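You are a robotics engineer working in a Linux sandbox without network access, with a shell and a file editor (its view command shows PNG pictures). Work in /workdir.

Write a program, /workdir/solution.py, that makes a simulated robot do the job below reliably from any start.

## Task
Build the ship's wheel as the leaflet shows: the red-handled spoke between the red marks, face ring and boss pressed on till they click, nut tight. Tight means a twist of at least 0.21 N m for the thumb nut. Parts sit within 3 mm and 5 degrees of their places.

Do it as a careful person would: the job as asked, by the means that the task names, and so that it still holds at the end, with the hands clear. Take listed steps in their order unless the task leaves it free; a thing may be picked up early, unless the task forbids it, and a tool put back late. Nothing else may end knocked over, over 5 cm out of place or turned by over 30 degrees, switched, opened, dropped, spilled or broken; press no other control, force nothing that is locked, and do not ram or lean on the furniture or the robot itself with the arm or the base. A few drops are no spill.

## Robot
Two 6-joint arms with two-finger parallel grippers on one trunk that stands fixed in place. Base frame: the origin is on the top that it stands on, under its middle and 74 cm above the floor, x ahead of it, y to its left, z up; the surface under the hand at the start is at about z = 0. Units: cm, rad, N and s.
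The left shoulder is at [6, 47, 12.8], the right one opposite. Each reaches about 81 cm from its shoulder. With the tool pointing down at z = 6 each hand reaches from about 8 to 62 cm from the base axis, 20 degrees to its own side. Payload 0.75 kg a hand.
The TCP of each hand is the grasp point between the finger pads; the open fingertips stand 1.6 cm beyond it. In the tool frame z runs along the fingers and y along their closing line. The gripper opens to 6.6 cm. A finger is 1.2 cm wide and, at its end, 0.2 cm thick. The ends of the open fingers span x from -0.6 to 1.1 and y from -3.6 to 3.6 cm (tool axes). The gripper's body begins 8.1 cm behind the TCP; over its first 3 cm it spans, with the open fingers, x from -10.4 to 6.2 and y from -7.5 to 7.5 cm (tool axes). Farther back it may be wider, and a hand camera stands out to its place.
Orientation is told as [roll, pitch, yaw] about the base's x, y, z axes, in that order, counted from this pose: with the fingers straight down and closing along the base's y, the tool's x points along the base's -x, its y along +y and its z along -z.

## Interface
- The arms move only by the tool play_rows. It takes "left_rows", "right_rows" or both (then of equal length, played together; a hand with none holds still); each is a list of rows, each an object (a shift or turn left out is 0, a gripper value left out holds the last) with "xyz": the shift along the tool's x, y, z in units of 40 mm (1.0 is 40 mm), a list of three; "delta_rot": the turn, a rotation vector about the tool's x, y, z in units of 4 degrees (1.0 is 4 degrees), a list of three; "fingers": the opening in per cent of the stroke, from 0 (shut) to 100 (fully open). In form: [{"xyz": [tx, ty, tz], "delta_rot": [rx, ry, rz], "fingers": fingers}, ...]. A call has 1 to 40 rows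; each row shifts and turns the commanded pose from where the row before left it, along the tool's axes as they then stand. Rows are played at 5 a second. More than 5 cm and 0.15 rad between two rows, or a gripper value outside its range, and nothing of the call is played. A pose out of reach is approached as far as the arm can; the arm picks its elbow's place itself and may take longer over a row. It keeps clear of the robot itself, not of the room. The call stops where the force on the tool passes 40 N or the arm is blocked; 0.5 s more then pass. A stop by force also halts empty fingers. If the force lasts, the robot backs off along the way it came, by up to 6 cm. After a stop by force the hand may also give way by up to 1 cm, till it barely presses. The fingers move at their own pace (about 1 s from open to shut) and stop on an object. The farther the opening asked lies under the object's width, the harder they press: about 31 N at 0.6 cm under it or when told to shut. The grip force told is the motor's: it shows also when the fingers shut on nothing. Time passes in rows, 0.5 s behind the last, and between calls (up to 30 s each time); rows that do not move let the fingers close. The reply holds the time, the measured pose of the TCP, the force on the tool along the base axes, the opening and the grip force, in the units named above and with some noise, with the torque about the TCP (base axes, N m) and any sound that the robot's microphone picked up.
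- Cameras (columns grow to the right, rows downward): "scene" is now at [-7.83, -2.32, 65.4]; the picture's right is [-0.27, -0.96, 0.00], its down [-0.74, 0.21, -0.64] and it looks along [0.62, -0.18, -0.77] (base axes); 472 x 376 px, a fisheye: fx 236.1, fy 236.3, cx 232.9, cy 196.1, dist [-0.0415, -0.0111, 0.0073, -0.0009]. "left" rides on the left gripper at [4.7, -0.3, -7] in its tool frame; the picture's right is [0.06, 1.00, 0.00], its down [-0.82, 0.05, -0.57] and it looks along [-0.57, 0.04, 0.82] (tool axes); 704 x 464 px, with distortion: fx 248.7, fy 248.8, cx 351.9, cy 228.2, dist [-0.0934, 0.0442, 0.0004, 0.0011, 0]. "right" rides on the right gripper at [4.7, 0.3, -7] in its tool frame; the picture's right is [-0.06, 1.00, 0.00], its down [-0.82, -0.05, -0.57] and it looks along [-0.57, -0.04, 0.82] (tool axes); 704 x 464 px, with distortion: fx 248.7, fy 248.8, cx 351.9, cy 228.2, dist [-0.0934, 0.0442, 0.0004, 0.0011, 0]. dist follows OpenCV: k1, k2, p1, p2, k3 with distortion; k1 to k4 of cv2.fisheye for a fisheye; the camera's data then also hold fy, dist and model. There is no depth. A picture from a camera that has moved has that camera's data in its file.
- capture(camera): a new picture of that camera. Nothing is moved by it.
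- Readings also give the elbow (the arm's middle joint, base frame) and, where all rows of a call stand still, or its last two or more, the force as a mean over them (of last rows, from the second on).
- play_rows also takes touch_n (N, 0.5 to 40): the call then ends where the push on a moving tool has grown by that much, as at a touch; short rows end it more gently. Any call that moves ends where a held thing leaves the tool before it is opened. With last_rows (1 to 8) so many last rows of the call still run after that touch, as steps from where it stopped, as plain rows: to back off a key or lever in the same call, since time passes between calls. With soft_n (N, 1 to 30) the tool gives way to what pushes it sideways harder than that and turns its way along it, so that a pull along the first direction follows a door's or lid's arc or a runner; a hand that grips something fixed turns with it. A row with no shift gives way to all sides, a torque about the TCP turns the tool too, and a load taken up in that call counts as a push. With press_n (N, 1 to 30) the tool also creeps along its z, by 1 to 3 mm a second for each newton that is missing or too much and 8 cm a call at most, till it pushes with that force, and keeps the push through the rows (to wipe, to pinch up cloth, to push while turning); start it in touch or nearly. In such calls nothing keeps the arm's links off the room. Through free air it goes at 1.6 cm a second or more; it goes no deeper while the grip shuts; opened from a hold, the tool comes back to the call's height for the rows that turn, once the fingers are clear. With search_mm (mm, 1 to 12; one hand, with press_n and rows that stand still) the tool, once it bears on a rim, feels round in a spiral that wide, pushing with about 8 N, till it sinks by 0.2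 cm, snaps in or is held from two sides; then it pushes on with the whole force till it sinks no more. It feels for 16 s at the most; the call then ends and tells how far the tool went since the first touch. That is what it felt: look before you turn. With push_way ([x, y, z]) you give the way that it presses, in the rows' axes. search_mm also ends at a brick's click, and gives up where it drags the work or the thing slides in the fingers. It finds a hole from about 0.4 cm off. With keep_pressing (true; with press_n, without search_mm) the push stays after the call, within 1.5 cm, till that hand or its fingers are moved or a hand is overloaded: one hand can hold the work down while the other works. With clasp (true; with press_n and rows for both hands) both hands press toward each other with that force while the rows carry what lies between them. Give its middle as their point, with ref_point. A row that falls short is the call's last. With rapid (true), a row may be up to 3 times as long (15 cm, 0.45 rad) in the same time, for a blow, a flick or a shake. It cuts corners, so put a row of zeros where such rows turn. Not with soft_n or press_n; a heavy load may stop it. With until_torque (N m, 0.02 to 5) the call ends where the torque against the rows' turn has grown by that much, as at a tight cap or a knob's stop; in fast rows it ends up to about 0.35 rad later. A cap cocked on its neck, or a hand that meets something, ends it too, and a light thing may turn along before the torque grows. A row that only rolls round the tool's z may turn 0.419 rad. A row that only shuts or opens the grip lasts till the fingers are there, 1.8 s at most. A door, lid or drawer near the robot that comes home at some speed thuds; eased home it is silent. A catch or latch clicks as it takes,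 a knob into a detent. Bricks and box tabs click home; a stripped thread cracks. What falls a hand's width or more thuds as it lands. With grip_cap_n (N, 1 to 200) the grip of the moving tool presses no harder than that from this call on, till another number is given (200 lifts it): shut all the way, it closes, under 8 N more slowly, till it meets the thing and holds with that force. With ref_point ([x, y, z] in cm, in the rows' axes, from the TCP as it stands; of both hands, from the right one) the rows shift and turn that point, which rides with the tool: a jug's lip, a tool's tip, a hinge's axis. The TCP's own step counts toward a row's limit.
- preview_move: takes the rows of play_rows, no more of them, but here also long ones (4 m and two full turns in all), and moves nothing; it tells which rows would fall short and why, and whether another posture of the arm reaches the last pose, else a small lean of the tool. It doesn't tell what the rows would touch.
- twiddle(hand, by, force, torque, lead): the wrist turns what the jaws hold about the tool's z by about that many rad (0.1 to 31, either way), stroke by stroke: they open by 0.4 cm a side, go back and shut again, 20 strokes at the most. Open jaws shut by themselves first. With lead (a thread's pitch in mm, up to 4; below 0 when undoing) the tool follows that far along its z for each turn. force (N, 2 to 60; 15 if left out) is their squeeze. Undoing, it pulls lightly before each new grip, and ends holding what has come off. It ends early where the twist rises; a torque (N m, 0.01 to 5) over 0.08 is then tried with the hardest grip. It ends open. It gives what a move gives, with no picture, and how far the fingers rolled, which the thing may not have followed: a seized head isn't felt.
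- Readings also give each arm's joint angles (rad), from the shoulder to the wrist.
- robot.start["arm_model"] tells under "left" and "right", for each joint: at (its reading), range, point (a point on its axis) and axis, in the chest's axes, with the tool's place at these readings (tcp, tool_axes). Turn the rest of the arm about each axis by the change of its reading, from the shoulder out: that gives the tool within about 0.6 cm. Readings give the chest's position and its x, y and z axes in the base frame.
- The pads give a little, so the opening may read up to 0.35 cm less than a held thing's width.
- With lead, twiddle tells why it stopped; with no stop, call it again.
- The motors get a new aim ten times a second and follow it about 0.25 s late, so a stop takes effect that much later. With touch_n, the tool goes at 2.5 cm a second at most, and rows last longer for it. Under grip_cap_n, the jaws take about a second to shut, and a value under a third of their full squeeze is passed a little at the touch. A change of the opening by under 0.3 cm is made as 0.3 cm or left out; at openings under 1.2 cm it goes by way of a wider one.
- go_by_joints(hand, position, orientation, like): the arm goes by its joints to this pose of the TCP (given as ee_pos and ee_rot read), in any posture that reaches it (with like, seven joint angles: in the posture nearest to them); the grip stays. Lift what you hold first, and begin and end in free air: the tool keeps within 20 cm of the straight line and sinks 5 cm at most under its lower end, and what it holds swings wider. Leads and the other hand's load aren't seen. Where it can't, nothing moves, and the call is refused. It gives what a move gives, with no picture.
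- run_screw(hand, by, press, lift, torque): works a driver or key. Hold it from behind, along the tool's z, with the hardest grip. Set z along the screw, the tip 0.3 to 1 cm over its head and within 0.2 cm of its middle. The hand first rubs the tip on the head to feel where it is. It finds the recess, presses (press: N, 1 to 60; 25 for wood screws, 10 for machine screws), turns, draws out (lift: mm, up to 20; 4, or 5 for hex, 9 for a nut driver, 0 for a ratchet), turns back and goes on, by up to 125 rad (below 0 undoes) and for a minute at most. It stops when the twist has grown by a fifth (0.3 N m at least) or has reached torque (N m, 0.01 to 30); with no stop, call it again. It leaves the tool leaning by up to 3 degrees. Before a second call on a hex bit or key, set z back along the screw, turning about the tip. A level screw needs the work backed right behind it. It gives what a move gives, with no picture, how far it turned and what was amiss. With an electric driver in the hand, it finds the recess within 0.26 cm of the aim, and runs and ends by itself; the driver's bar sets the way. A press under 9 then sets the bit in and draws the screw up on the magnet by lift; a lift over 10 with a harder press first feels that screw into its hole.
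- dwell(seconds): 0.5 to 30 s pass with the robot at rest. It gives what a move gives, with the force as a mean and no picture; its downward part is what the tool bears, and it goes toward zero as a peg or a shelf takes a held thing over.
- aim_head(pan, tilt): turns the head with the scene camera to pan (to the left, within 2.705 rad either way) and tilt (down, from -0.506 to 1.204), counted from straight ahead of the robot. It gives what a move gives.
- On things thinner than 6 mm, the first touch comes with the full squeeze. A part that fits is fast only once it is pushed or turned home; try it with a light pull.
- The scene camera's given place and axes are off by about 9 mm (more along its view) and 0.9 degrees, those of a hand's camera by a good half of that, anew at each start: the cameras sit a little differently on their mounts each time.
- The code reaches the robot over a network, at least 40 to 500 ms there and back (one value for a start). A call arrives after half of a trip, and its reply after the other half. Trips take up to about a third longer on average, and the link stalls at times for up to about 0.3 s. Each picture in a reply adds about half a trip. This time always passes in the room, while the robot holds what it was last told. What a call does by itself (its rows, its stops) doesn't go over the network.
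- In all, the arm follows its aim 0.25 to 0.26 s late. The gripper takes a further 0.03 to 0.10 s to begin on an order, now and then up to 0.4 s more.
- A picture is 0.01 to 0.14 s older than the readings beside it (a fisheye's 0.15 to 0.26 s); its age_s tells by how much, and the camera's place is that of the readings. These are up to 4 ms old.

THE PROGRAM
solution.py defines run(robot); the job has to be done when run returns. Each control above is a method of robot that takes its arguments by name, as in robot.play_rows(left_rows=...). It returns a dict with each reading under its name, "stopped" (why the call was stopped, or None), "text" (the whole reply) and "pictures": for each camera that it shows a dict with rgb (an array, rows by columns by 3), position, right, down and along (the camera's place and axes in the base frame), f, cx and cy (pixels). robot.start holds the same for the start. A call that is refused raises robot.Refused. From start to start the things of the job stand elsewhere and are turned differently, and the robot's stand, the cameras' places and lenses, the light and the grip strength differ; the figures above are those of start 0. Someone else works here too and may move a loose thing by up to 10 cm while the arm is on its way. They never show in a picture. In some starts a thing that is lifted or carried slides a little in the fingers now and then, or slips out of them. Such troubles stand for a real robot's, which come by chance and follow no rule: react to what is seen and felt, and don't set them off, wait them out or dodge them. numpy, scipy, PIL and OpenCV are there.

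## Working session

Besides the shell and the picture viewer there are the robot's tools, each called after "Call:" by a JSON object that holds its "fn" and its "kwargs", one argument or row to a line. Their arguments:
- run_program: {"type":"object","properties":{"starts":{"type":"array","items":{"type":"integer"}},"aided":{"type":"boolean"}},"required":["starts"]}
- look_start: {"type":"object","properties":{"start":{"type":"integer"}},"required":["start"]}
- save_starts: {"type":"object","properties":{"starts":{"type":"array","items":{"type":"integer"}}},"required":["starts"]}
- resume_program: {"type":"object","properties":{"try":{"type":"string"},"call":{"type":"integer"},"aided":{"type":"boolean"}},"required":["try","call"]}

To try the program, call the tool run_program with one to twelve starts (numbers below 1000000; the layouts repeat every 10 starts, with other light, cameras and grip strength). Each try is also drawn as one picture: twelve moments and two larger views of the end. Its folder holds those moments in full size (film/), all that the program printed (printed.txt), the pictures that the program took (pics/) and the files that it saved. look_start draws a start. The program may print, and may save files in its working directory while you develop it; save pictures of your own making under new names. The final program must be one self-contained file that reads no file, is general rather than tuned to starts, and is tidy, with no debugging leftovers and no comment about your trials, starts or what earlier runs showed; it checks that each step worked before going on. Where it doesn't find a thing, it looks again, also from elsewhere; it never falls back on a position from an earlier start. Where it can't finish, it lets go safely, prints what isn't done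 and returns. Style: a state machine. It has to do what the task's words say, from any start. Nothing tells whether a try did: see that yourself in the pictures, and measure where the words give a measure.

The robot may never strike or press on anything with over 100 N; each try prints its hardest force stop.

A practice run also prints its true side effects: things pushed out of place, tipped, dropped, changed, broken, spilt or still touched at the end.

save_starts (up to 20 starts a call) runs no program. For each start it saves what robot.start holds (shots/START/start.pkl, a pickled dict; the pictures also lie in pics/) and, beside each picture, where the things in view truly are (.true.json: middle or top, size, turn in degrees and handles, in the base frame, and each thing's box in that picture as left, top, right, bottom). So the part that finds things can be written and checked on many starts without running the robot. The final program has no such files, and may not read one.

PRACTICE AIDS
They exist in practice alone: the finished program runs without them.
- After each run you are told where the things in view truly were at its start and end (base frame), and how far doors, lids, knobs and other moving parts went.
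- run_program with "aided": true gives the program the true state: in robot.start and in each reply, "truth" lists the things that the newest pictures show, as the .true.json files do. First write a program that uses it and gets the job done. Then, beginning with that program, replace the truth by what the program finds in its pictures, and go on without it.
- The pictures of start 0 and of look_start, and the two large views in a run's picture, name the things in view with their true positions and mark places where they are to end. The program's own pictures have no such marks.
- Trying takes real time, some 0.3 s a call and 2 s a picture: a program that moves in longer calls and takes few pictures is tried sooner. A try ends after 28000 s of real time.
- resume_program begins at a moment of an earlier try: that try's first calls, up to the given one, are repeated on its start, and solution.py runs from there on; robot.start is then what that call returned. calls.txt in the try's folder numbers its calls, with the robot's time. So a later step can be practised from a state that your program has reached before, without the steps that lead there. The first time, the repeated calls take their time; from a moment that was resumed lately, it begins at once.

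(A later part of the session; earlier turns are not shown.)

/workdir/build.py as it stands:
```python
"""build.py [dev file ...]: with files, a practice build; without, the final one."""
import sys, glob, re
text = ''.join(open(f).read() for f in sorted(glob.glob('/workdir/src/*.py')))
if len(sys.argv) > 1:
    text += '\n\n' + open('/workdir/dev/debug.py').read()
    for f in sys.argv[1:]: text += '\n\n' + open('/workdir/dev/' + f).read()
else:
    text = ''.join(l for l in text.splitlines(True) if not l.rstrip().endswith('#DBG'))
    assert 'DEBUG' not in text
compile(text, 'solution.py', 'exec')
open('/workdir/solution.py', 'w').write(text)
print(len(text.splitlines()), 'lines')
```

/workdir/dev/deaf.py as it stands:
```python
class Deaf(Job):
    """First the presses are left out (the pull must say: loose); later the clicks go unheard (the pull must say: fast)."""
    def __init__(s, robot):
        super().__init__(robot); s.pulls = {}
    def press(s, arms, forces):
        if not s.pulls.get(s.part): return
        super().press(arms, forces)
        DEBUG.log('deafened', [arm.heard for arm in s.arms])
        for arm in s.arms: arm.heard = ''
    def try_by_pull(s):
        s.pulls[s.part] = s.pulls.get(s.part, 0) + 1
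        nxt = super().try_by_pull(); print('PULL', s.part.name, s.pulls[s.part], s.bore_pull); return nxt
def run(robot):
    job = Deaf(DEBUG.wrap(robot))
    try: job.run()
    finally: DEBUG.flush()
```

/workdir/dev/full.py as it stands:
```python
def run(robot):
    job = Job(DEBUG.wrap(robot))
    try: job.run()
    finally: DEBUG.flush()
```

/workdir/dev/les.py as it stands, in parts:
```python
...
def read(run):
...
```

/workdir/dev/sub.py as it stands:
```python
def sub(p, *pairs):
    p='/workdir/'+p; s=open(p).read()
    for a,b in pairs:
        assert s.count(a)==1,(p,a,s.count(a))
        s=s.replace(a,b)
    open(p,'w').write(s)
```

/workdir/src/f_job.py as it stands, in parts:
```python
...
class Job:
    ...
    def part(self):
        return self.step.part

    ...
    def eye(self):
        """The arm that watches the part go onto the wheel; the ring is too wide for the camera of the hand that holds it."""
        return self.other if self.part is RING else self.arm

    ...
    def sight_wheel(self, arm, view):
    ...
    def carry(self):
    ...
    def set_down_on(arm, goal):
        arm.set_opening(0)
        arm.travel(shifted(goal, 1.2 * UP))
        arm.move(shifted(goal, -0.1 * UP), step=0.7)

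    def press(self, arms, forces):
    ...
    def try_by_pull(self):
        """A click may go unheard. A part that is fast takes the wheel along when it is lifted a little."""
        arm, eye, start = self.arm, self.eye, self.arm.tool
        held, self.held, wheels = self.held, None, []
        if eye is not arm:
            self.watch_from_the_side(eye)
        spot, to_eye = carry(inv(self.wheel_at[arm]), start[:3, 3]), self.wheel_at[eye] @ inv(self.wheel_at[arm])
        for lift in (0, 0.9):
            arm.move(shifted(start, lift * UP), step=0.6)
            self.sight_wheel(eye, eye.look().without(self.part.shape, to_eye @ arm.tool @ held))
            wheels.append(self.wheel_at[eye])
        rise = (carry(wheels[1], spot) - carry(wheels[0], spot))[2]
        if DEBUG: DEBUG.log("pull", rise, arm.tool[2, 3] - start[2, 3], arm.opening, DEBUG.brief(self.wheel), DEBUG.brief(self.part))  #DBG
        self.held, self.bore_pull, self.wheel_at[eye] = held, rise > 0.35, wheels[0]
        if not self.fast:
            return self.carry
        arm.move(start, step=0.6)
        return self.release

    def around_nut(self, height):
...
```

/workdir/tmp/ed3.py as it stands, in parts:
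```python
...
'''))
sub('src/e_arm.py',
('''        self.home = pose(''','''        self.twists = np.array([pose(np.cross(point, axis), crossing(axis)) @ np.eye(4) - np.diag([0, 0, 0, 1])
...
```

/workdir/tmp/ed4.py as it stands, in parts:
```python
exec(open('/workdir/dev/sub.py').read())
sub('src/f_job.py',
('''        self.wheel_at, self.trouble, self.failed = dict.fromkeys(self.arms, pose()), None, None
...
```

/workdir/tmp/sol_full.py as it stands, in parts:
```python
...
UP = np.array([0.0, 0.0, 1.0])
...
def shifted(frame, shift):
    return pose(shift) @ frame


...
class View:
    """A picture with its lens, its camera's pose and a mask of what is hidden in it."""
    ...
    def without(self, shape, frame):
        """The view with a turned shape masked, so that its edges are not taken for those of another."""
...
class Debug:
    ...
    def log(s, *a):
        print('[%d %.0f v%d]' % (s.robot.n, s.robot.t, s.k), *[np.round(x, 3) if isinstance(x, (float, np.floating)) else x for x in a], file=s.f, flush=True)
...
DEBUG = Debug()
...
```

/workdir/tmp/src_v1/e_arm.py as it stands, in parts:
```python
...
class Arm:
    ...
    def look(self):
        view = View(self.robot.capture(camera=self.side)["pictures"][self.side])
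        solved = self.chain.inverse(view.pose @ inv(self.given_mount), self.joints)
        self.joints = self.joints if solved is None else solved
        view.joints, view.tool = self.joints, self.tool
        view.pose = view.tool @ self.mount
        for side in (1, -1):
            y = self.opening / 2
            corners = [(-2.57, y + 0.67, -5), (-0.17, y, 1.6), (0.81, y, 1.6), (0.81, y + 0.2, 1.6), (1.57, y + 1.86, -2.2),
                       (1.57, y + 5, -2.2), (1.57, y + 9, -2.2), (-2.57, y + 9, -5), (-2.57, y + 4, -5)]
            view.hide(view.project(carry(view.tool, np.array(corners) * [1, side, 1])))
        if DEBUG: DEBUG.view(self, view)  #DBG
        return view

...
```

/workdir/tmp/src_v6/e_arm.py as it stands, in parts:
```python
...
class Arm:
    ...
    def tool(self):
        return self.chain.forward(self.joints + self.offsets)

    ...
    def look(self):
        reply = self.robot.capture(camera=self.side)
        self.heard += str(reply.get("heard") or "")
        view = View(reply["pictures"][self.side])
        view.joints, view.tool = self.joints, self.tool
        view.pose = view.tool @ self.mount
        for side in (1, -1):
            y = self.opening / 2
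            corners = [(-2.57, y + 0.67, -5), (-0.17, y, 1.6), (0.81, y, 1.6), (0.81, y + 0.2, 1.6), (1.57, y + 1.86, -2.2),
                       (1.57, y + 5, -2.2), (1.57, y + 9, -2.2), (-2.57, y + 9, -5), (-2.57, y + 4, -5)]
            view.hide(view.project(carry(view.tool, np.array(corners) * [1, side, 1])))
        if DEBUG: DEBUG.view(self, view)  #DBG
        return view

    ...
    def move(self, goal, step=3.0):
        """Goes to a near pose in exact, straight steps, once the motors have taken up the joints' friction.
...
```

```bash
cd /workdir && for s in 110 114 116 118; do echo == $s; grep -E -B3 "\] pull " runs/041_start$s/log.txt | grep -v "==" | cut -c1-200; grep -E ">>.*heard|deafened" runs/041_start$s/log.txt | cut -c1-150; done
```

```text
== 110
[655 740 v84] wheel 0.809 204 [ 2.4  1.   0.4  0.2 -0.2 -0.2] T[21.1, -1.0, 3.1] 152/0
[659 743 v85] wheel 0.713 251 [-0.4 -0.9 -0.8 -0.2  0.3 -0.1] T[21.1, -1.0, 3.1] 152/0
[659 743 v85] pull -0.126 0.845 2.02 T[21.1, -1.0, 3.1] 152/0 T[0.1, -0.1, 4.9] -28/0
--
[775 866 v96] wheel 0.798 203 [ 2.9  1.6  0.   0.1 -0.1 -0. ] T[21.1, -1.1, 3.1] 152/0
[779 869 v97] wheel 0.79 205 [ 1.5 -0.7  0.7  0.1 -1.3 -0.3] T[21.0, -1.3, 3.2] 151/1
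[779 869 v97] pull 0.244 0.302 2.02 T[21.0, -1.3, 3.2] 151/1 T[0.0, 0.0, 4.1] -29/1
--
[955 1062 v113] wheel 0.81 205 [ 2.1  1.2 -0.7  0.2 -0.1  0.1] T[21.0, -2.4, 3.1] 152/0
[959 1064 v114] wheel 0.816 206 [ 1.4  0.8  1.   0.  -1.1 -0.4] T[20.9, -2.6, 3.2] 152/1
[959 1064 v114] pull 0.247 0.28 1.98 T[20.9, -2.6, 3.2] 152/1 T[0.0, 0.0, 4.1] 61/1
--
[1077 1187 v125] wheel 0.709 299 [-0.1 -0.5 -4.  -0.2  0.6  0. ] T[20.6, -3.6, 3.1] 151/0
[1081 1190 v126] wheel 0.666 317 [ 1.2 -1.1  0.9 -0.5 -0.6 -0.4] T[20.6, -3.8, 3.2] 151/1
[1081 1190 v126] pull 0.153 0.313 1.98 T[20.6, -3.8, 3.2] 151/1 T[0.0, 0.0, 4.1] 61/1
--
[1272 1418 v141] wheel 0.794 204 [ 2.9  2.8 -1.1  0.1  0.1 -0. ] T[20.4, -4.8, 3.1] 151/0
[1276 1422 v142] wheel 0.809 204 [ 1.2 -0.2  0.9  0.1 -1.3 -0.1] T[20.3, -4.9, 3.2] 151/1
[1276 1422 v142] pull 0.271 0.291 1.98 T[20.3, -4.9, 3.2] 151/1 T[0.0, 0.0, 4.1] 60/1
[713 798 v91]    >> play_rows {'heard': 'snap'}
[715 803 v91] deafened ['snap', 'snap']
[794 887 v98]    >> go_by_joints {'heard': 'pop'}
[893 999 v108]    >> play_rows {'heard': 'snap'}
[895 1004 v108] deafened ['popsnap', 'snap']
[968 1075 v115]    >> go_by_joints {'heard': 'pop'}
[1015 1120 v120]    >> play_rows {'heard': 'snap'}
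[1017 1124 v120] deafened ['popsnap', 'snap']
[1096 1208 v127]    >> go_by_joints {'heard': 'pop'}
[1210 1356 v136]    >> play_rows {'heard': 'snap'}
[1212 1360 v136] deafened ['popsnap', 'snap']
[1285 1432 v143]    >> go_by_joints {'heard': 'pop'}
== 114
[694 787 v91] wheel 0.888 206 [-0.2 -1.3 -0.  -0.2  0.4 -0.1] T[25.1, 8.3, 3.1] 86/0
[698 790 v92] wheel 0.894 236 [ 0.4  0.8 -0.7  0.3 -0.1  0.1] T[25.1, 8.3, 3.1] 86/0
[698 790 v92] pull -0.095 0.866 1.98 T[25.1, 8.3, 3.1] 86/0 T[0.1, 0.0, 5.0] -94/0
--
[812 910 v102] wheel 0.902 205 [-0.8 -1.9 -0.5 -0.2  0.1  0.1] T[25.1, 8.3, 3.1] 86/0
[816 913 v103] wheel 0.903 207 [ 1.1 -1.4  1.3 -1.3 -0.5 -0.1] T[25.0, 8.5, 3.3] 86/1
[816 913 v103] pull 0.32 0.352 1.98 T[25.0, 8.5, 3.3] 86/1 T[0.1, -0.1, 4.1] -94/1
--
[961 1058 v120] wheel 0.927 205 [-0.7 -2.8  2.8 -0.4  0.1 -0.2] T[24.8, 9.0, 3.1] 86/0
[965 1061 v121] wheel 0.916 202 [ 1.  -1.   1.6 -1.3 -0.6 -0.2] T[24.8, 9.1, 3.3] 86/1
[965 1061 v121] pull 0.362 0.401 1.98 T[24.8, 9.1, 3.3] 86/1 T[0.0, 0.0, 4.2] -94/1
--
[1284 1478 v158] wheel 0.781 343 [-0.2 -0.5  0.  -0.2 -0.1  0.2] T[24.7, 9.2, 3.1] 86/0
[1288 1482 v159] wheel 0.775 382 [-0.1  0.  -0.1  0.   0.2 -0. ] T[24.7, 9.2, 3.1] 86/0
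[1288 1482 v159] pull -0.005 0.979 2.5 T[24.7, 9.2, 3.1] 86/0 T[0.0, 0.0, 7.4] 126/0
--
[1368 1572 v169] wheel 0.733 318 [-0.1  0.   0.3 -0.2  0.1  0. ] T[24.7, 9.2, 3.1] 86/0
[1372 1576 v170] wheel 0.722 324 [ 2.5 -3.2  3.5 -0.5 -1.1 -0. ] T[24.5, 9.5, 3.5] 86/1
[1372 1576 v170] pull 0.344 0.36 2.46 T[24.5, 9.5, 3.5] 86/1 T[0.1, 0.0, 6.7] 123/1
[750 841 v97]    >> play_rows {'heard': 'snap'}
[752 845 v97] deafened ['snap', 'snap']
[824 923 v104]    >> go_by_joints {'heard': 'pop'}
[899 992 v115]    >> go_by_joints {'heard': 'snap'}
[901 996 v115] deafened ['snap', 'pop']
[1307 1501 v163]    >> play_rows {'heard': 'snap'}
[1309 1506 v163] deafened ['', 'snap']
[1327 1529 v164] deafened ['', '']
== 116
[671 876 v86] wheel 0.884 232 [ 1.1 -3.9 -5.1 -1.1 -0.1 -0.1] T[34.9, 1.8, 3.1] 157/0
[675 879 v87] wheel 0.864 264 [ 0.   0.2  0.4  0.  -0.1 -0. ] T[34.9, 1.8, 3.1] 157/0
[675 879 v87] pull 0.046 0.654 2.0 T[34.9, 1.8, 3.1] 157/0 T[0.0, 0.0, 4.7] 157/1
--
[794 1031 v99] wheel 0.871 201 [ 1.  -1.2  2.7  0.4  0.  -0.1] T[34.9, 1.8, 3.1] 157/0
[798 1034 v100] wheel 0.882 204 [ 2.  -0.8  1.2 -0.  -1.2 -0.3] T[34.8, 1.7, 3.2] 156/1
[798 1034 v100] pull 0.276 0.391 2.0 T[34.8, 1.7, 3.2] 156/1 T[0.0, 0.0, 4.1] 157/1
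--
[1028 1326 v120] wheel 0.818 236 [-0.6 -4.8 -6.  -1.1  0.1 -0.2] T[34.6, 0.7, 3.1] 158/0
[1032 1330 v121] wheel 0.806 253 [ 1.  -1.3  0.6 -0.1 -0.5 -0.4] T[34.5, 0.6, 3.2] 158/1
[1032 1330 v121] pull 0.122 0.209 1.98 T[34.5, 0.6, 3.2] 158/1 T[0.1, 0.0, 4.1] -112/1
--
[1313 1681 v146] wheel 0.842 202 [ 1.7  0.2 -1.5 -0.2  0.2 -0.2] T[33.5, -0.5, 3.1] 159/0
[1317 1684 v147] wheel 0.848 204 [ 2.   0.5  2.6  0.2 -1.2 -0.4] T[33.5, -0.6, 3.2] 158/1
[1317 1684 v147] pull 0.433 0.351 1.98 T[33.5, -0.6, 3.2] 158/1 T[0.0, 0.0, 4.1] 68/1
[723 935 v92]    >> play_rows {'heard': 'snap'}
[725 940 v92] deafened ['snap', 'snap']
[852 1103 v105]    >> go_by_joints {'heard': 'pop'}
[966 1252 v115]    >> play_rows {'heard': 'snap'}
[968 1257 v115] deafened ['popsnap', 'snap']
[1089 1397 v126]    >> go_by_joints {'heard': 'pop'}
[1251 1604 v141]    >> play_rows {'heard': 'snap'}
[1253 1609 v141] deafened ['popsnap', 'snap']
[1617 2125 v182]    >> go_by_joints {'heard': 'snap'}
== 118
[597 710 v82]    >> go_by_joints {'heard': 'snap'}
[910 1119 v117]    >> go_by_joints {'heard': 'snap'}
```

```bash
cd /workdir && for s in 116 118; do echo == $s; awk '/== lower boss/{f=1} f' runs/041_start$s/log.txt | cut -c1-170; done; awk '/== lower face ring/{f=1} /== find_part hub/{f=0} f' runs/041_start118/log.txt | cut -c1-170
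```

```text
== 116
[1598 2103 v180] == lower boss 1 right
[1602 2107 v181] held 1.0 41 [-0.8  0.2  2.7  0.   0.3  0.1]
[1602 2107 v181] wheel 0.815 368 [ 0.   0.1 -0.3 -0.  -0.2  0. ] T[33.5, -0.7, 3.1] 159/0
[1602 2107 v181]   off [-0.4 -0.3  2.7  0.1  0.2  0. ] T[0.0, 0.1, 6.6] -85/0
[1602 2107 v181] == press_held_boss boss 1 right
[1602 2107 v181] == release boss 1 right
[1607 2113 v181] == check boss 1 right
[1608 2113 v182] wheel 0.784 490 [ 0.3  0.2 -0.6  0.   0.1 -0.1] T[33.5, -0.7, 3.1] 159/0
[1608 2113 v182] in place? boss 1.0 64 [ 0.3 -0.5  2.   0.  -0.   0. ] T[-0.1, 0.0, 6.4] -86/0
[1608 2113 v182] == fasten boss 1 right
[1608 2113 v182] == press_loose_boss boss 1 right
[1617 2125 v182]    >> go_by_joints {'heard': 'snap'}
[1618 2126 v182] == check boss 1 right
[1619 2126 v183] wheel 0.767 382 [ 0.1  0.4 -0.2 -0.  -0.1  0.1] T[33.5, -0.7, 3.1] 159/0
[1619 2126 v183] in place? boss 0.958 48 [ 0.1 -0.2 -0.   0.   0.  -0. ] T[-0.1, 0.0, 6.4] -86/0
[1619 2126 v183] == fasten boss 1 right
[1619 2126 v183] == finish boss 1 right
== 118
[891 1100 v115] == lower boss 1 right
[895 1104 v116] held 0.927 41 [-0.3  0.3  4.9  0.3 -0.5 -0. ]
[895 1104 v116] wheel 0.801 361 [-0.2  0.   0.3 -0.1  0.1  0. ] T[32.4, 2.8, 3.1] -35/0
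[895 1104 v116]   off [ 0.3 -0.1  1.  -0.1  0.1  0. ] T[0.0, 0.0, 6.4] -117/0
[895 1104 v116] == press_held_boss boss 1 right
[895 1104 v116] == release boss 1 right
[900 1109 v116] == check boss 1 right
[901 1109 v117] wheel 0.79 471 [ 0.5 -0.2 -0.7  0.1 -0.1  0. ] T[32.4, 2.8, 3.1] -35/0
[901 1109 v117] in place? boss 0.953 64 [ 0.3 -0.1  0.1  0.   0.  -0. ] T[0.0, 0.0, 6.4] -117/0
[901 1109 v117] == fasten boss 1 right
[901 1109 v117] == press_loose_boss boss 1 right
[910 1119 v117]    >> go_by_joints {'heard': 'snap'}
[911 1120 v117] == check boss 1 right
[912 1120 v118] wheel 0.809 444 [-0.2 -0.2 -0.3 -0.1  0.1 -0.1] T[32.4, 2.8, 3.1] -35/0
[912 1120 v118] in place? boss 0.938 64 [ 0.7 -0.1  0.3  0.  -0.   0. ] T[0.0, 0.0, 6.4] -117/0
[912 1120 v118] == fasten boss 1 right
[912 1120 v118] == finish boss 1 right
[568 680 v80] == lower face ring 4 right
[572 684 v81] held 0.806 515 [ 0.7  2.5 -1.9 -0.7 -0.5 -0.5]
[572 684 v81] wheel 0.856 208 [-0.1 -0.1  0.8 -0.4  0.3 -0.3] T[32.4, 2.8, 3.1] -35/0
[572 684 v81]   off [ 0.8  0.1  2.8  0.9 -0.7  0.3] T[0.0, 0.0, 4.2] 55/1
[572 684 v81] == release face ring 4 right
[577 690 v81] == check face ring 4 right
[578 690 v82] wheel 0.883 206 [ 0.1  0.   0.5 -0.  -0.1  0. ] T[32.4, 2.8, 3.1] -35/0
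[578 690 v82] in place? face ring 0.837 514 [ 0.1 -0.   1.7  0.   0.1  0.1] T[0.0, 0.0, 4.1] 55/0
[578 690 v82] == fasten face ring 4 right
[578 690 v82] == press_ring face ring 4 right
[597 710 v82]    >> go_by_joints {'heard': 'snap'}
[611 725 v82] == check face ring 4 right
[612 725 v83] wheel 0.893 206 [-0.6 -3.3 -0.6 -0.1  0.1 -0.1] T[32.4, 2.8, 3.1] -35/0
[612 725 v83] in place? face ring 0.837 514 [ 0.3  0.   0.7 -0.   0.1  0.1] T[0.0, 0.0, 4.0] 55/0
[612 725 v83] == fasten face ring 4 right
```

```bash
cd /workdir && export OMP_NUM_THREADS=1 OPENBLAS_NUM_THREADS=1 && python3 - <<'EOF'
exec(open('/workdir/dev/sub.py').read())
sub('src/f_job.py',
('''        for lift in (0, 0.9):
            arm.move(shifted(start, lift * UP), step=0.6)
            self.sight_wheel(eye, eye.look().without(self.part.shape, to_eye @ arm.tool @ held))
            wheels.append(self.wheel_at[eye])
        rise = (carry(wheels[1], spot) - carry(wheels[0], spot))[2]
        if DEBUG: DEBUG.log("pull", rise, arm.tool[2, 3] - start[2, 3], arm.opening, DEBUG.brief(self.wheel), DEBUG.brief(self.part))  #DBG
        self.held, self.bore_pull, self.wheel_at[eye] = held, rise > 0.35, wheels[0]
        if not self.fast:
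            return self.carry
        arm.move(start, step=0.6)
        return self.release
''','''        for lift in np.arange(6) * 0.4:
            arm.move(shifted(start, lift * UP))
            self.sight_wheel(eye, eye.look().without(self.part.shape, to_eye @ arm.tool @ held))
            wheels.append(self.wheel_at[eye])
            rise = (carry(wheels[-1], spot) - carry(wheels[0], spot))[2]
            if DEBUG: DEBUG.log("pull", rise, arm.tool[2, 3] - start[2, 3], arm.opening, DEBUG.brief(self.wheel), DEBUG.brief(self.part))  #DBG
            if rise > 0.35:
                arm.move(start, step=0.6)
                self.bore_pull, self.wheel_at[eye] = True, wheels[0]
                return self.release
        self.held = held
        return self.carry
'''),
("        arm.move(shifted(goal, -0.1 * UP), step=0.7)\n","        arm.move(shifted(goal, 0.05 * UP), step=0.7)\n"))
sub('src/e_arm.py',('''        reply = self.robot.capture(camera=self.side)
        self.heard += str(reply.get("heard") or "")
        view = View(reply["pictures"][self.side])
''','''        view = View(self.robot.capture(camera=self.side)["pictures"][self.side])
'''))
EOF
python3 build.py deaf.py
```

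```text
1898 lines
```

Call:
{"fn": "run_program", "kwargs": {
  "starts": [110,114,116,118],
  "aided": true
}}

```text
start 110: the program ran to its end; ended at 1372 s after 1212 calls; force stops 0; side effects: none; picture: runs/042_start110/film.png
truly, at the start (base frame, cm): wheel back middle [21.1, -0.9, 3.1], turned 152.0 degrees; red handled spoke middle [30.1, 30.9, 2.3], turned -87.0 degrees; spoke middle [30.3, 27.1, 2.3], turned -87.0 degrees; spoke middle [30.5, 23.3, 2.3], turned -87.0 degrees; spoke middle [29.2, 49.8, 2.3], turned -87.0 degrees; spoke middle [29.4, 46.0, 2.3], turned -87.0 degrees; spoke middle [29.5, 42.3, 2.3], turned -87.0 degrees; spoke middle [29.7, 38.5, 2.3], turned -87.0 degrees; spoke middle [29.9, 34.7, 2.3], turned -87.0 degrees; hub plate middle [28.6, -31.7, 1.4], turned -88.0 degrees; face ring middle [27.1, -30.9, 2.2], turned 16.0 degrees; thumb nut middle [33.8, -47.0, 1.4], turned -88.0 degrees; red boss middle [24.9, -49.0, 1.8], turned 179.0 degrees; leaflet middle [55.0, -2.3, 13.3], turned -91.0 degrees; wheel parts board middle [29.3, 36.6, 1.3], turned -87.0 degrees; wheel parts board middle [28.8, -35.7, 0.8], turned -88.0 degrees
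truly, at the end (base frame, cm): wheel back middle [20.9, -2.0, 3.1], turned 151.0 degrees; red handled spoke middle [17.1, -8.8, 2.6], turned 151.0 degrees; spoke middle [13.3, -4.1, 2.6], turned 106.0 degrees; spoke middle [14.0, 1.8, 2.6], turned 61.0 degrees; spoke middle [27.7, -5.8, 2.6], turned -119.0 degrees; spoke middle [23.1, -9.5, 2.6], turned -164.0 degrees; spoke middle [28.4, 0.3, 2.6], turned -74.0 degrees; spoke middle [24.7, 4.9, 2.6], turned -29.0 degrees; spoke middle [18.7, 5.6, 2.6], turned 16.0 degrees; hub plate middle [20.8, -2.0, 3.9], turned -85.0 degrees; face ring middle [20.9, -2.0, 4.0], turned -29.0 degrees; thumb nut middle [20.9, -2.0, 4.8], turned -109.0 degrees; red boss middle [20.9, -2.0, 6.3], turned -117.0 degrees; wheel parts board middle [28.8, -35.7, 0.8], turned -88.0 degrees; wheel parts board middle [29.3, 36.6, 1.3], turned -87.0 degrees; leaflet middle [55.0, -2.3, 13.3], turned -91.0 degrees
truly, parts that move: left small pail handle turns from 0 (shut) to 266 (open) degrees: -0 at the start, -0 to -0 on the way, -0 at the end
Setback with the face ring: it doesn't click.
PULL face ring 1 False
Setback with the face ring: it doesn't click.
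PULL face ring 2 True
Setback with the boss: it doesn't click.
PULL boss 1 False
Setback with the boss: it doesn't click.
PULL boss 2 True
The wheel is built.

start 114: the program ran to its end; ended at 1330 s after 1139 calls; force stops 0; side effects: none; picture: runs/042_start114/film.png
truly, at the start (base frame, cm): wheel back middle [25.2, 8.2, 3.1], turned 86.0 degrees; red handled spoke middle [30.3, 31.1, 2.3], turned -90.0 degrees; spoke middle [30.3, 27.3, 2.3], turned -90.0 degrees; spoke middle [30.3, 23.5, 2.3], turned -90.0 degrees; spoke middle [30.4, 50.1, 2.3], turned -90.0 degrees; spoke middle [30.4, 46.3, 2.3], turned -90.0 degrees; spoke middle [30.4, 42.5, 2.3], turned -90.0 degrees; spoke middle [30.3, 38.7, 2.3], turned -90.0 degrees; spoke middle [30.3, 34.9, 2.3], turned -90.0 degrees; hub plate middle [32.1, -21.4, 1.4], turned -82.0 degrees; face ring middle [32.1, -21.4, 2.2], turned -82.0 degrees; thumb nut middle [39.6, -38.9, 1.4], turned 140.0 degrees; red boss middle [32.0, -38.7, 1.8], turned 98.0 degrees; wheel parts board middle [32.7, -25.3, 0.8], turned -82.0 degrees; wheel parts board middle [29.8, 36.9, 1.3], turned -90.0 degrees; leaflet middle [60.3, 5.8, 13.3], turned -93.0 degrees
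truly, at the end (base frame, cm): wheel back middle [24.8, 8.9, 3.1], turned 85.0 degrees; red handled spoke middle [17.0, 9.6, 2.6], turned 85.0 degrees; spoke middle [30.9, 13.9, 2.6], turned -50.0 degrees; spoke middle [25.5, 16.7, 2.6], turned -5.0 degrees; spoke middle [32.6, 8.2, 2.6], turned -95.0 degrees; spoke middle [18.8, 3.8, 2.6], turned 130.0 degrees; spoke middle [24.2, 1.1, 2.6], turned 175.0 degrees; spoke middle [29.9, 2.9, 2.6], turned -140.0 degrees; spoke middle [19.8, 14.9, 2.6], turned 40.0 degrees; hub plate middle [24.9, 8.9, 3.9], turned -86.0 degrees; face ring middle [24.8, 8.9, 4.0], turned -94.0 degrees; thumb nut middle [24.8, 8.9, 4.8], turned 128.0 degrees; red boss middle [24.9, 8.8, 6.4], turned 124.0 degrees; wheel parts board middle [29.8, 36.8, 1.3], turned -90.0 degrees; wheel parts board middle [32.7, -25.3, 0.8], turned -82.0 degrees; leaflet middle [60.3, 5.8, 13.3], turned -93.0 degrees
Setback with the face ring: it doesn't click.
PULL face ring 1 False
Setback with the face ring: it doesn't click.
PULL face ring 2 True
The wheel is built.

start 116: the program ran to its end; ended at 1794 s after 1362 calls; force stops 0; side effects: none; picture: runs/042_start116/film.png
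truly, at the start (base frame, cm): wheel back middle [34.9, 1.8, 3.1], turned 157.0 degrees; red handled spoke middle [32.9, 30.3, 2.3], turned -89.0 degrees; spoke middle [32.9, 26.5, 2.3], turned -89.0 degrees; spoke middle [33.0, 22.7, 2.3], turned -89.0 degrees; spoke middle [32.7, 49.3, 2.3], turned -89.0 degrees; spoke middle [32.7, 45.5, 2.3], turned -89.0 degrees; spoke middle [32.8, 41.7, 2.3], turned -89.0 degrees; spoke middle [32.8, 37.9, 2.3], turned -89.0 degrees; spoke middle [32.9, 34.1, 2.3], turned -89.0 degrees; hub plate middle [31.0, -31.2, 1.4], turned -94.0 degrees; face ring middle [29.9, -28.4, 2.2], turned 170.0 degrees; thumb nut middle [34.5, -46.9, 1.4], turned -94.0 degrees; red boss middle [25.5, -46.3, 1.8], turned -94.0 degrees; leaflet middle [59.5, -1.5, 13.3], turned -90.0 degrees; wheel parts board middle [30.8, -35.1, 0.8], turned -94.0 degrees; wheel parts board middle [32.3, 36.1, 1.3], turned -89.0 degrees
truly, at the end (base frame, cm): wheel back middle [34.4, 1.0, 3.1], turned 156.0 degrees; red handled spoke middle [31.2, -6.1, 2.6], turned 156.0 degrees; spoke middle [27.1, -1.7, 2.6], turned 111.0 degrees; spoke middle [31.6, 8.4, 2.6], turned 21.0 degrees; spoke middle [41.5, -2.1, 2.6], turned -114.0 degrees; spoke middle [37.2, -6.3, 2.6], turned -159.0 degrees; spoke middle [41.7, 3.8, 2.6], turned -69.0 degrees; spoke middle [37.6, 8.2, 2.6], turned -24.0 degrees; spoke middle [27.3, 4.2, 2.6], turned 66.0 degrees; hub plate middle [34.4, 1.1, 3.9], turned -103.0 degrees; face ring middle [34.4, 1.0, 4.0], turned 156.0 degrees; thumb nut middle [34.4, 1.0, 4.8], turned -118.0 degrees; red boss middle [34.4, 1.0, 6.3], turned -103.0 degrees; wheel parts board middle [30.8, -35.1, 0.8], turned -94.0 degrees; wheel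 parts board middle [32.3, 35.9, 1.3], turned -89.0 degrees
truly, parts that move: left small pail handle turns from 0 (shut) to 266 (open) degrees: -0 at the start, -0 to -0 on the way, -0 at the end
Setback with the face ring: it doesn't click.
PULL face ring 1 False
Setback with the face ring: it doesn't click.
PULL face ring 2 True
Setback with the hub plate: a move was stopped: stopped (right hand): the held thing left the tool; the commanded pose is now the measured one.
Setback with the boss: it doesn't click.
PULL boss 1 False
Setback with the boss: it doesn't click.
PULL boss 2 True
The wheel is built.

start 118: the program ran to its end; ended at 1466 s after 1239 calls; force stops 0; side effects: none; picture: runs/042_start118/film.png
truly, at the start (base frame, cm): wheel back middle [32.4, 2.8, 3.1], turned -35.0 degrees; red handled spoke middle [30.0, 30.1, 2.3], turned -100.0 degrees; spoke middle [29.4, 26.3, 2.3], turned -100.0 degrees; spoke middle [28.7, 22.6, 2.3], turned -100.0 degrees; spoke middle [33.3, 48.8, 2.3], turned -100.0 degrees; spoke middle [32.7, 45.0, 2.3], turned -100.0 degrees; spoke middle [32.0, 41.3, 2.3], turned -100.0 degrees; spoke middle [31.3, 37.5, 2.3], turned -100.0 degrees; spoke middle [30.7, 33.8, 2.3], turned -100.0 degrees; hub plate middle [30.9, -33.2, 1.4], turned -88.0 degrees; face ring middle [30.1, -28.7, 2.2], turned 74.0 degrees; thumb nut middle [35.9, -48.6, 1.4], turned -88.0 degrees; red boss middle [26.3, -47.2, 1.8], turned -174.0 degrees; leaflet middle [59.4, 2.6, 13.3], turned -94.0 degrees; wheel parts board middle [30.5, 35.9, 1.3], turned -100.0 degrees; wheel parts board middle [31.0, -37.2, 0.8], turned -88.0 degrees
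truly, at the end (base frame, cm): wheel back middle [33.8, 4.2, 3.1], turned -27.0 degrees; red handled spoke middle [37.4, 11.2, 2.6], turned -28.0 degrees; spoke middle [40.7, 0.7, 2.6], turned -118.0 degrees; spoke middle [41.2, 6.6, 2.6], turned -72.0 degrees; spoke middle [26.2, 1.9, 2.6], turned 108.0 degrees; spoke middle [31.4, 11.7, 2.6], turned 17.0 degrees; spoke middle [26.8, 7.9, 2.6], turned 63.0 degrees; spoke middle [30.2, -2.7, 2.6], turned 152.0 degrees; spoke middle [36.2, -3.3, 2.6], turned -162.0 degrees; hub plate middle [33.7, 4.2, 3.9], turned -131.0 degrees; face ring middle [33.8, 4.2, 4.0], turned 62.0 degrees; thumb nut middle [33.8, 4.2, 4.8], turned -51.0 degrees; red boss middle [33.8, 4.3, 6.4], turned -107.0 degrees; wheel parts board middle [31.0, -37.2, 0.8], turned -88.0 degrees; wheel parts board middle [30.5, 35.9, 1.3], turned -100.0 degrees; leaflet middle [59.4, 2.6, 13.3], turned -94.0 degrees
Setback with the red-handled spoke: the sightings of the wheel don't agree.
Setback with the face ring: it doesn't click.
Setback with the face ring: it is not where it was.
PULL face ring 1 False
Setback with the face ring: it doesn't click.
PULL face ring 2 True
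The wheel is built.
```

```bash
cd /workdir && for s in 110 114 116 118; do echo == $s; grep -E "\] pull |>>.*heard|deafened|TROUBLE|\] press " runs/042_start$s/log.txt | sed -E 's/array//g' | cut -c1-170; done
```

```text
== 110
[595 665 v78] !! TROUBLE it doesn't click
[649 718 v83] pull 0.0 0.05 2.02 T[21.1, -1.0, 3.1] 151/0 T[0.0, -0.1, 4.2] -29/0
[652 720 v84] pull -0.036 0.289 2.02 T[21.1, -1.0, 3.1] 151/0 T[0.0, -0.1, 4.4] -29/0
[655 722 v85] pull -0.052 0.697 2.02 T[21.1, -1.0, 3.1] 151/0 T[0.0, -0.1, 4.8] -28/0
[658 724 v86] pull -0.223 1.145 2.02 T[21.1, -1.0, 3.1] 151/0 T[0.1, -0.1, 5.3] -29/0
[661 727 v87] pull -0.221 1.485 2.02 T[21.1, -1.0, 3.1] 151/0 T[0.1, -0.1, 5.6] -29/0
[664 729 v88] pull -0.256 1.945 2.02 T[21.1, -1.0, 3.1] 151/0 T[0.1, -0.1, 6.0] -29/0
[717 783 v94]    >> play_rows {'heard': 'snap'}
[717 783 v94] press 18 True [(([24.345, -8.816,  6.158]), [2.4, 2.7, 23.3]), (([17.905,  7.197,  6.198]), [1.5, -6.3, 19.0])]
[718 786 v94] press 23 True [(([24.351, -8.826,  6.16 ]), [3.1, 2.4, 27.7]), (([17.905,  7.197,  6.188]), [0.0, -0.1, 24.3])]
[719 787 v94] deafened ['snap', 'snap']
[725 792 v94] !! TROUBLE it doesn't click
[779 850 v99] pull 0.0 -0.01 2.02 T[21.1, -1.1, 3.1] 151/0 T[0.0, 0.0, 4.0] -29/0
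[782 852 v100] pull 0.072 0.127 2.02 T[21.1, -1.2, 3.1] 151/0 T[0.0, 0.0, 4.0] -29/0
[785 854 v101] pull 0.264 0.288 2.02 T[21.1, -1.3, 3.2] 151/1 T[0.0, 0.0, 4.1] -29/1
[788 856 v102] pull 0.42 0.474 2.02 T[21.0, -1.3, 3.3] 151/2 T[0.0, 0.0, 4.2] -29/2
[1055 1207 v133] !! TROUBLE it doesn't click
[1091 1242 v137] pull 0.0 0.012 2.5 T[21.0, -1.6, 3.1] 151/0 T[0.0, 0.0, 6.4] -119/0
[1094 1245 v138] pull -0.028 0.441 2.5 T[21.0, -1.6, 3.1] 151/0 T[0.1, 0.0, 6.9] -119/0
[1097 1248 v139] pull -0.004 0.732 2.5 T[21.0, -1.6, 3.1] 151/0 T[0.0, 0.1, 7.1] -119/0
[1100 1250 v140] pull -0.023 1.204 2.5 T[21.0, -1.6, 3.1] 151/0 T[0.1, 0.1, 7.7] -119/0
[1103 1253 v141] pull -0.027 1.65 2.5 T[21.0, -1.6, 3.1] 151/0 T[0.1, 0.0, 8.1] -119/0
[1106 1255 v142] pull -0.0 2.072 2.5 T[21.0, -1.6, 3.1] 151/0 T[0.1, 0.1, 8.6] -119/0
[1127 1276 v147]    >> play_rows {'heard': 'snap'}
[1127 1276 v147] press 14 True [(([21.299, -1.198,  7.344]), [0.1, 3.4, 14.7])]
[1128 1279 v147] press 17 True [(([21.299, -1.208,  7.344]), [2.2, 5.7, 23.9])]
[1129 1281 v147] deafened ['snap', '']
[1144 1297 v148] press 14 False [(([21.268, -1.333,  8.729]), [1.9, 4.9, 21.3])]
[1145 1300 v148] press 20 False [(([21.278, -1.334,  8.739]), [1.6, 2.4, 23.6])]
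[1146 1302 v148] press 26 False [(([21.279, -1.344,  8.74 ]), [1.7, 4.3, 28.1])]
[1147 1304 v148] deafened ['', '']
[1149 1306 v148] !! TROUBLE it doesn't click
[1188 1345 v153] pull 0.0 0.0 2.47 T[21.0, -1.6, 3.1] 151/0 T[0.0, 0.0, 6.3] -117/0
[1191 1348 v154] pull 0.016 0.022 2.47 T[20.9, -1.8, 3.1] 151/0 T[0.0, 0.0, 6.3] -117/0
[1194 1350 v155] pull 0.061 0.065 2.47 T[20.9, -2.0, 3.2] 151/1 T[0.0, 0.1, 6.4] -117/1
[1197 1353 v156] pull 0.493 0.499 2.47 T[21.0, -2.0, 3.6] 151/1 T[0.0, 0.1, 6.8] -117/1
== 114
[645 725 v89] !! TROUBLE it doesn't click
[714 804 v96] pull 0.0 0.061 1.98 T[25.1, 8.3, 3.1] 86/0 T[0.0, 0.0, 4.2] -94/0
[717 806 v97] pull -0.053 0.398 1.98 T[25.1, 8.3, 3.1] 86/0 T[0.0, 0.0, 4.5] -94/0
[720 808 v98] pull -0.201 0.765 1.98 T[25.1, 8.3, 3.1] 86/0 T[0.0, 0.0, 4.9] -94/0
[723 810 v99] pull -0.208 1.167 1.98 T[25.1, 8.3, 3.1] 86/0 T[0.1, 0.0, 5.3] -94/0
[726 812 v100] pull -0.189 1.564 1.98 T[25.1, 8.3, 3.1] 86/0 T[0.0, 0.0, 5.8] -94/0
[729 814 v101] pull -0.162 1.962 1.98 T[25.1, 8.3, 3.1] 86/0 T[0.0, 0.1, 6.1] -94/0
[780 863 v106]    >> play_rows {'heard': 'snap'}
[780 863 v106] press 18 True [(([28.224,  0.701,  6.109]), [3.0, 5.6, 21.7]), (([22.844, 17.266,  6.097]), [2.2, -2.7, 18.1])]
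[781 866 v106] press 23 True [(([28.226,  0.701,  6.101]), [4.3, 5.4, 29.0]), (([22.853, 17.266,  6.087]), [0.9, -1.7, 28.3])]
[782 867 v106] deafened ['snap', 'snap']
[788 873 v106] !! TROUBLE it doesn't click
[842 932 v111] pull 0.0 -0.01 2.27 T[25.1, 8.4, 3.1] 86/0 T[0.0, 0.0, 4.0] -94/0
[845 934 v112] pull -0.04 0.197 1.98 T[25.1, 8.4, 3.1] 86/0 T[0.0, 0.0, 4.0] -94/0
[848 936 v113] pull 0.148 0.416 1.98 T[25.1, 8.5, 3.2] 86/1 T[0.0, -0.1, 4.1] -94/1
[851 938 v114] pull 0.378 0.661 1.98 T[25.1, 8.5, 3.3] 86/2 T[0.0, 0.0, 4.2] -94/2
[1128 1317 v147]    >> play_rows {'heard': 'snap'}
== 116
[629 804 v86] !! TROUBLE it doesn't click
[693 884 v93] pull 0.0 -0.049 2.0 T[34.9, 1.8, 3.1] 157/0 T[0.0, 0.0, 4.1] 157/0
[696 887 v94] pull -0.057 0.43 2.0 T[34.9, 1.8, 3.1] 157/0 T[0.0, 0.0, 4.5] 157/0
[699 889 v95] pull -0.099 0.562 2.0 T[34.9, 1.8, 3.1] 157/0 T[-0.1, 0.0, 4.6] 157/0
[702 892 v96] pull -0.127 1.042 2.0 T[34.9, 1.8, 3.1] 157/0 T[-0.1, 0.0, 5.1] 157/0
[705 894 v97] pull -0.084 1.372 2.0 T[34.9, 1.8, 3.1] 157/0 T[0.0, 0.0, 5.4] 156/0
[708 896 v98] pull -0.034 1.839 2.0 T[34.9, 1.8, 3.1] 157/0 T[0.0, 0.0, 6.0] 156/0
[759 953 v103]    >> play_rows {'heard': 'snap'}
[759 953 v103] press 18 True [(([38.253, -7.231,  6.032]), [3.5, 6.0, 18.6]), (([31.674,  9.547,  6.041]), [2.5, -3.6, 21.3])]
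[760 956 v103] press 23 True [(([38.251, -7.231,  6.011]), [1.4, 0.9, 23.0]), (([31.684,  9.546,  6.022]), [3.2, -2.7, 31.1])]
[761 958 v103] deafened ['snap', 'snap']
[767 964 v103] !! TROUBLE it doesn't click
[831 1050 v110] pull 0.0 0.089 2.0 T[34.9, 1.8, 3.1] 157/0 T[0.0, 0.0, 4.0] 156/0
[834 1052 v111] pull 0.152 0.248 2.0 T[34.8, 1.7, 3.2] 156/1 T[0.0, 0.0, 4.0] 156/1
[837 1055 v112] pull 0.228 0.361 2.0 T[34.8, 1.7, 3.2] 156/1 T[0.0, 0.0, 4.1] 156/1
[840 1057 v113] pull 0.395 0.512 2.0 T[34.7, 1.6, 3.3] 156/2 T[0.1, 0.1, 4.1] 156/2
[892 1126 v118] !! TROUBLE a move was stopped: stopped (right hand): the held thing left the tool; the commanded pose is now the measured one
[1206 1590 v154] !! TROUBLE it doesn't click
[1245 1634 v159] pull 0.0 0.051 2.46 T[34.6, 1.3, 3.1] 156/0 T[0.0, 0.0, 6.5] -108/0
[1248 1638 v160] pull -0.001 0.58 2.46 T[34.6, 1.3, 3.1] 156/0 T[0.1, 0.0, 7.0] -108/0
[1251 1641 v161] pull 0.006 0.766 2.46 T[34.6, 1.3, 3.1] 156/0 T[0.0, 0.0, 7.2] -108/0
[1254 1644 v162] pull 0.002 1.248 2.46 T[34.6, 1.3, 3.1] 156/0 T[0.0, -0.1, 7.7] -108/0
[1257 1648 v163] pull 0.009 1.492 2.46 T[34.6, 1.3, 3.1] 156/0 T[0.0, -0.1, 7.9] -108/0
[1260 1651 v164] pull 0.004 1.987 2.46 T[34.6, 1.3, 3.1] 156/0 T[0.0, 0.0, 8.4] -108/0
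[1276 1672 v167]    >> play_rows {'heard': 'snap'}
[1276 1672 v167] press 14 True [(([35.149,  0.656,  7.56 ]), [-2.0, -3.2, 11.1])]
[1277 1675 v167] press 17 True [(([35.149,  0.666,  7.549]), [3.0, 7.7, 20.9])]
[1278 1676 v167] deafened ['snap', '']
[1293 1696 v168] press 14 False [(([34.825,  0.54 ,  8.689]), [-0.4, 0.7, 15.4])]
[1294 1699 v168] press 20 False [(([34.814,  0.531,  8.67 ]), [-0.9, -0.7, 23.9])]
[1295 1702 v168] press 26 False [(([34.815,  0.522,  8.653]), [-0.1, 1.7, 30.3])]
[1296 1704 v168] deafened ['', '']
[1298 1706 v168] !! TROUBLE it doesn't click
[1337 1755 v173] pull 0.0 0.008 2.42 T[34.6, 1.3, 3.1] 156/0 T[0.0, 0.0, 6.3] -102/0
[1340 1759 v174] pull 0.039 0.052 2.42 T[34.5, 1.1, 3.1] 156/0 T[0.0, 0.0, 6.3] -102/0
[1343 1762 v175] pull 0.149 0.187 2.4 T[34.5, 0.9, 3.4] 156/1 T[-0.1, 0.1, 6.6] -102/1
[1346 1766 v176] pull 0.363 0.403 2.4 T[34.3, 0.9, 3.4] 156/0 T[0.0, 0.0, 6.6] -102/1
== 118
[34 45 v6] !! TROUBLE the sightings of the wheel don't agree
[684 790 v95] !! TROUBLE it doesn't click
[732 845 v101] !! TROUBLE it is not where it was
[768 884 v105] pull 0.0 0.06 1.97 T[33.8, 4.7, 3.1] -27/0 T[0.0, -0.1, 4.2] 63/0
[771 886 v106] pull -0.021 0.339 1.97 T[33.8, 4.7, 3.1] -27/0 T[0.0, -0.1, 4.4] 63/0
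[774 888 v107] pull -0.056 0.608 1.97 T[33.8, 4.6, 3.1] -27/0 T[0.0, 0.0, 4.7] 63/0
[777 891 v108] pull -0.129 1.058 1.97 T[33.8, 4.6, 3.1] -27/0 T[0.0, 0.0, 5.1] 63/0
[780 893 v109] pull -0.131 1.498 1.97 T[33.8, 4.6, 3.1] -27/0 T[0.0, 0.0, 5.6] 63/0
[783 895 v110] pull -0.111 1.921 1.97 T[33.8, 4.6, 3.1] -27/0 T[0.0, 0.0, 6.0] 63/0
[835 949 v116]    >> go_by_joints {'heard': 'snap'}
[836 952 v116] press 18 True [(([31.123, -3.399,  6.081]), [-0.1, 0.4, 14.7]), (([37.769, 14.113,  6.04 ]), [2.1, -3.2, 19.1])]
[837 954 v116] deafened ['', 'snap']
[843 959 v116] !! TROUBLE it doesn't click
[907 1033 v123] pull 0.0 0.08 1.97 T[33.8, 4.6, 3.1] -27/0 T[0.0, 0.0, 4.0] 63/0
[910 1036 v124] pull 0.217 0.238 1.97 T[33.8, 4.5, 3.2] -27/1 T[0.0, 0.0, 4.0] 63/1
[913 1038 v125] pull 0.327 0.346 1.97 T[33.8, 4.4, 3.2] -27/1 T[0.0, 0.1, 4.1] 63/1
[916 1040 v126] pull 0.751 0.772 1.97 T[33.8, 4.4, 3.4] -27/2 T[0.0, 0.0, 4.3] 63/2
[1230 1455 v161]    >> go_by_joints {'heard': 'snap'}
```

```bash
cd /workdir && cp -r src tmp/src_v7 && python3 build.py full.py
```

```text
1886 lines
```

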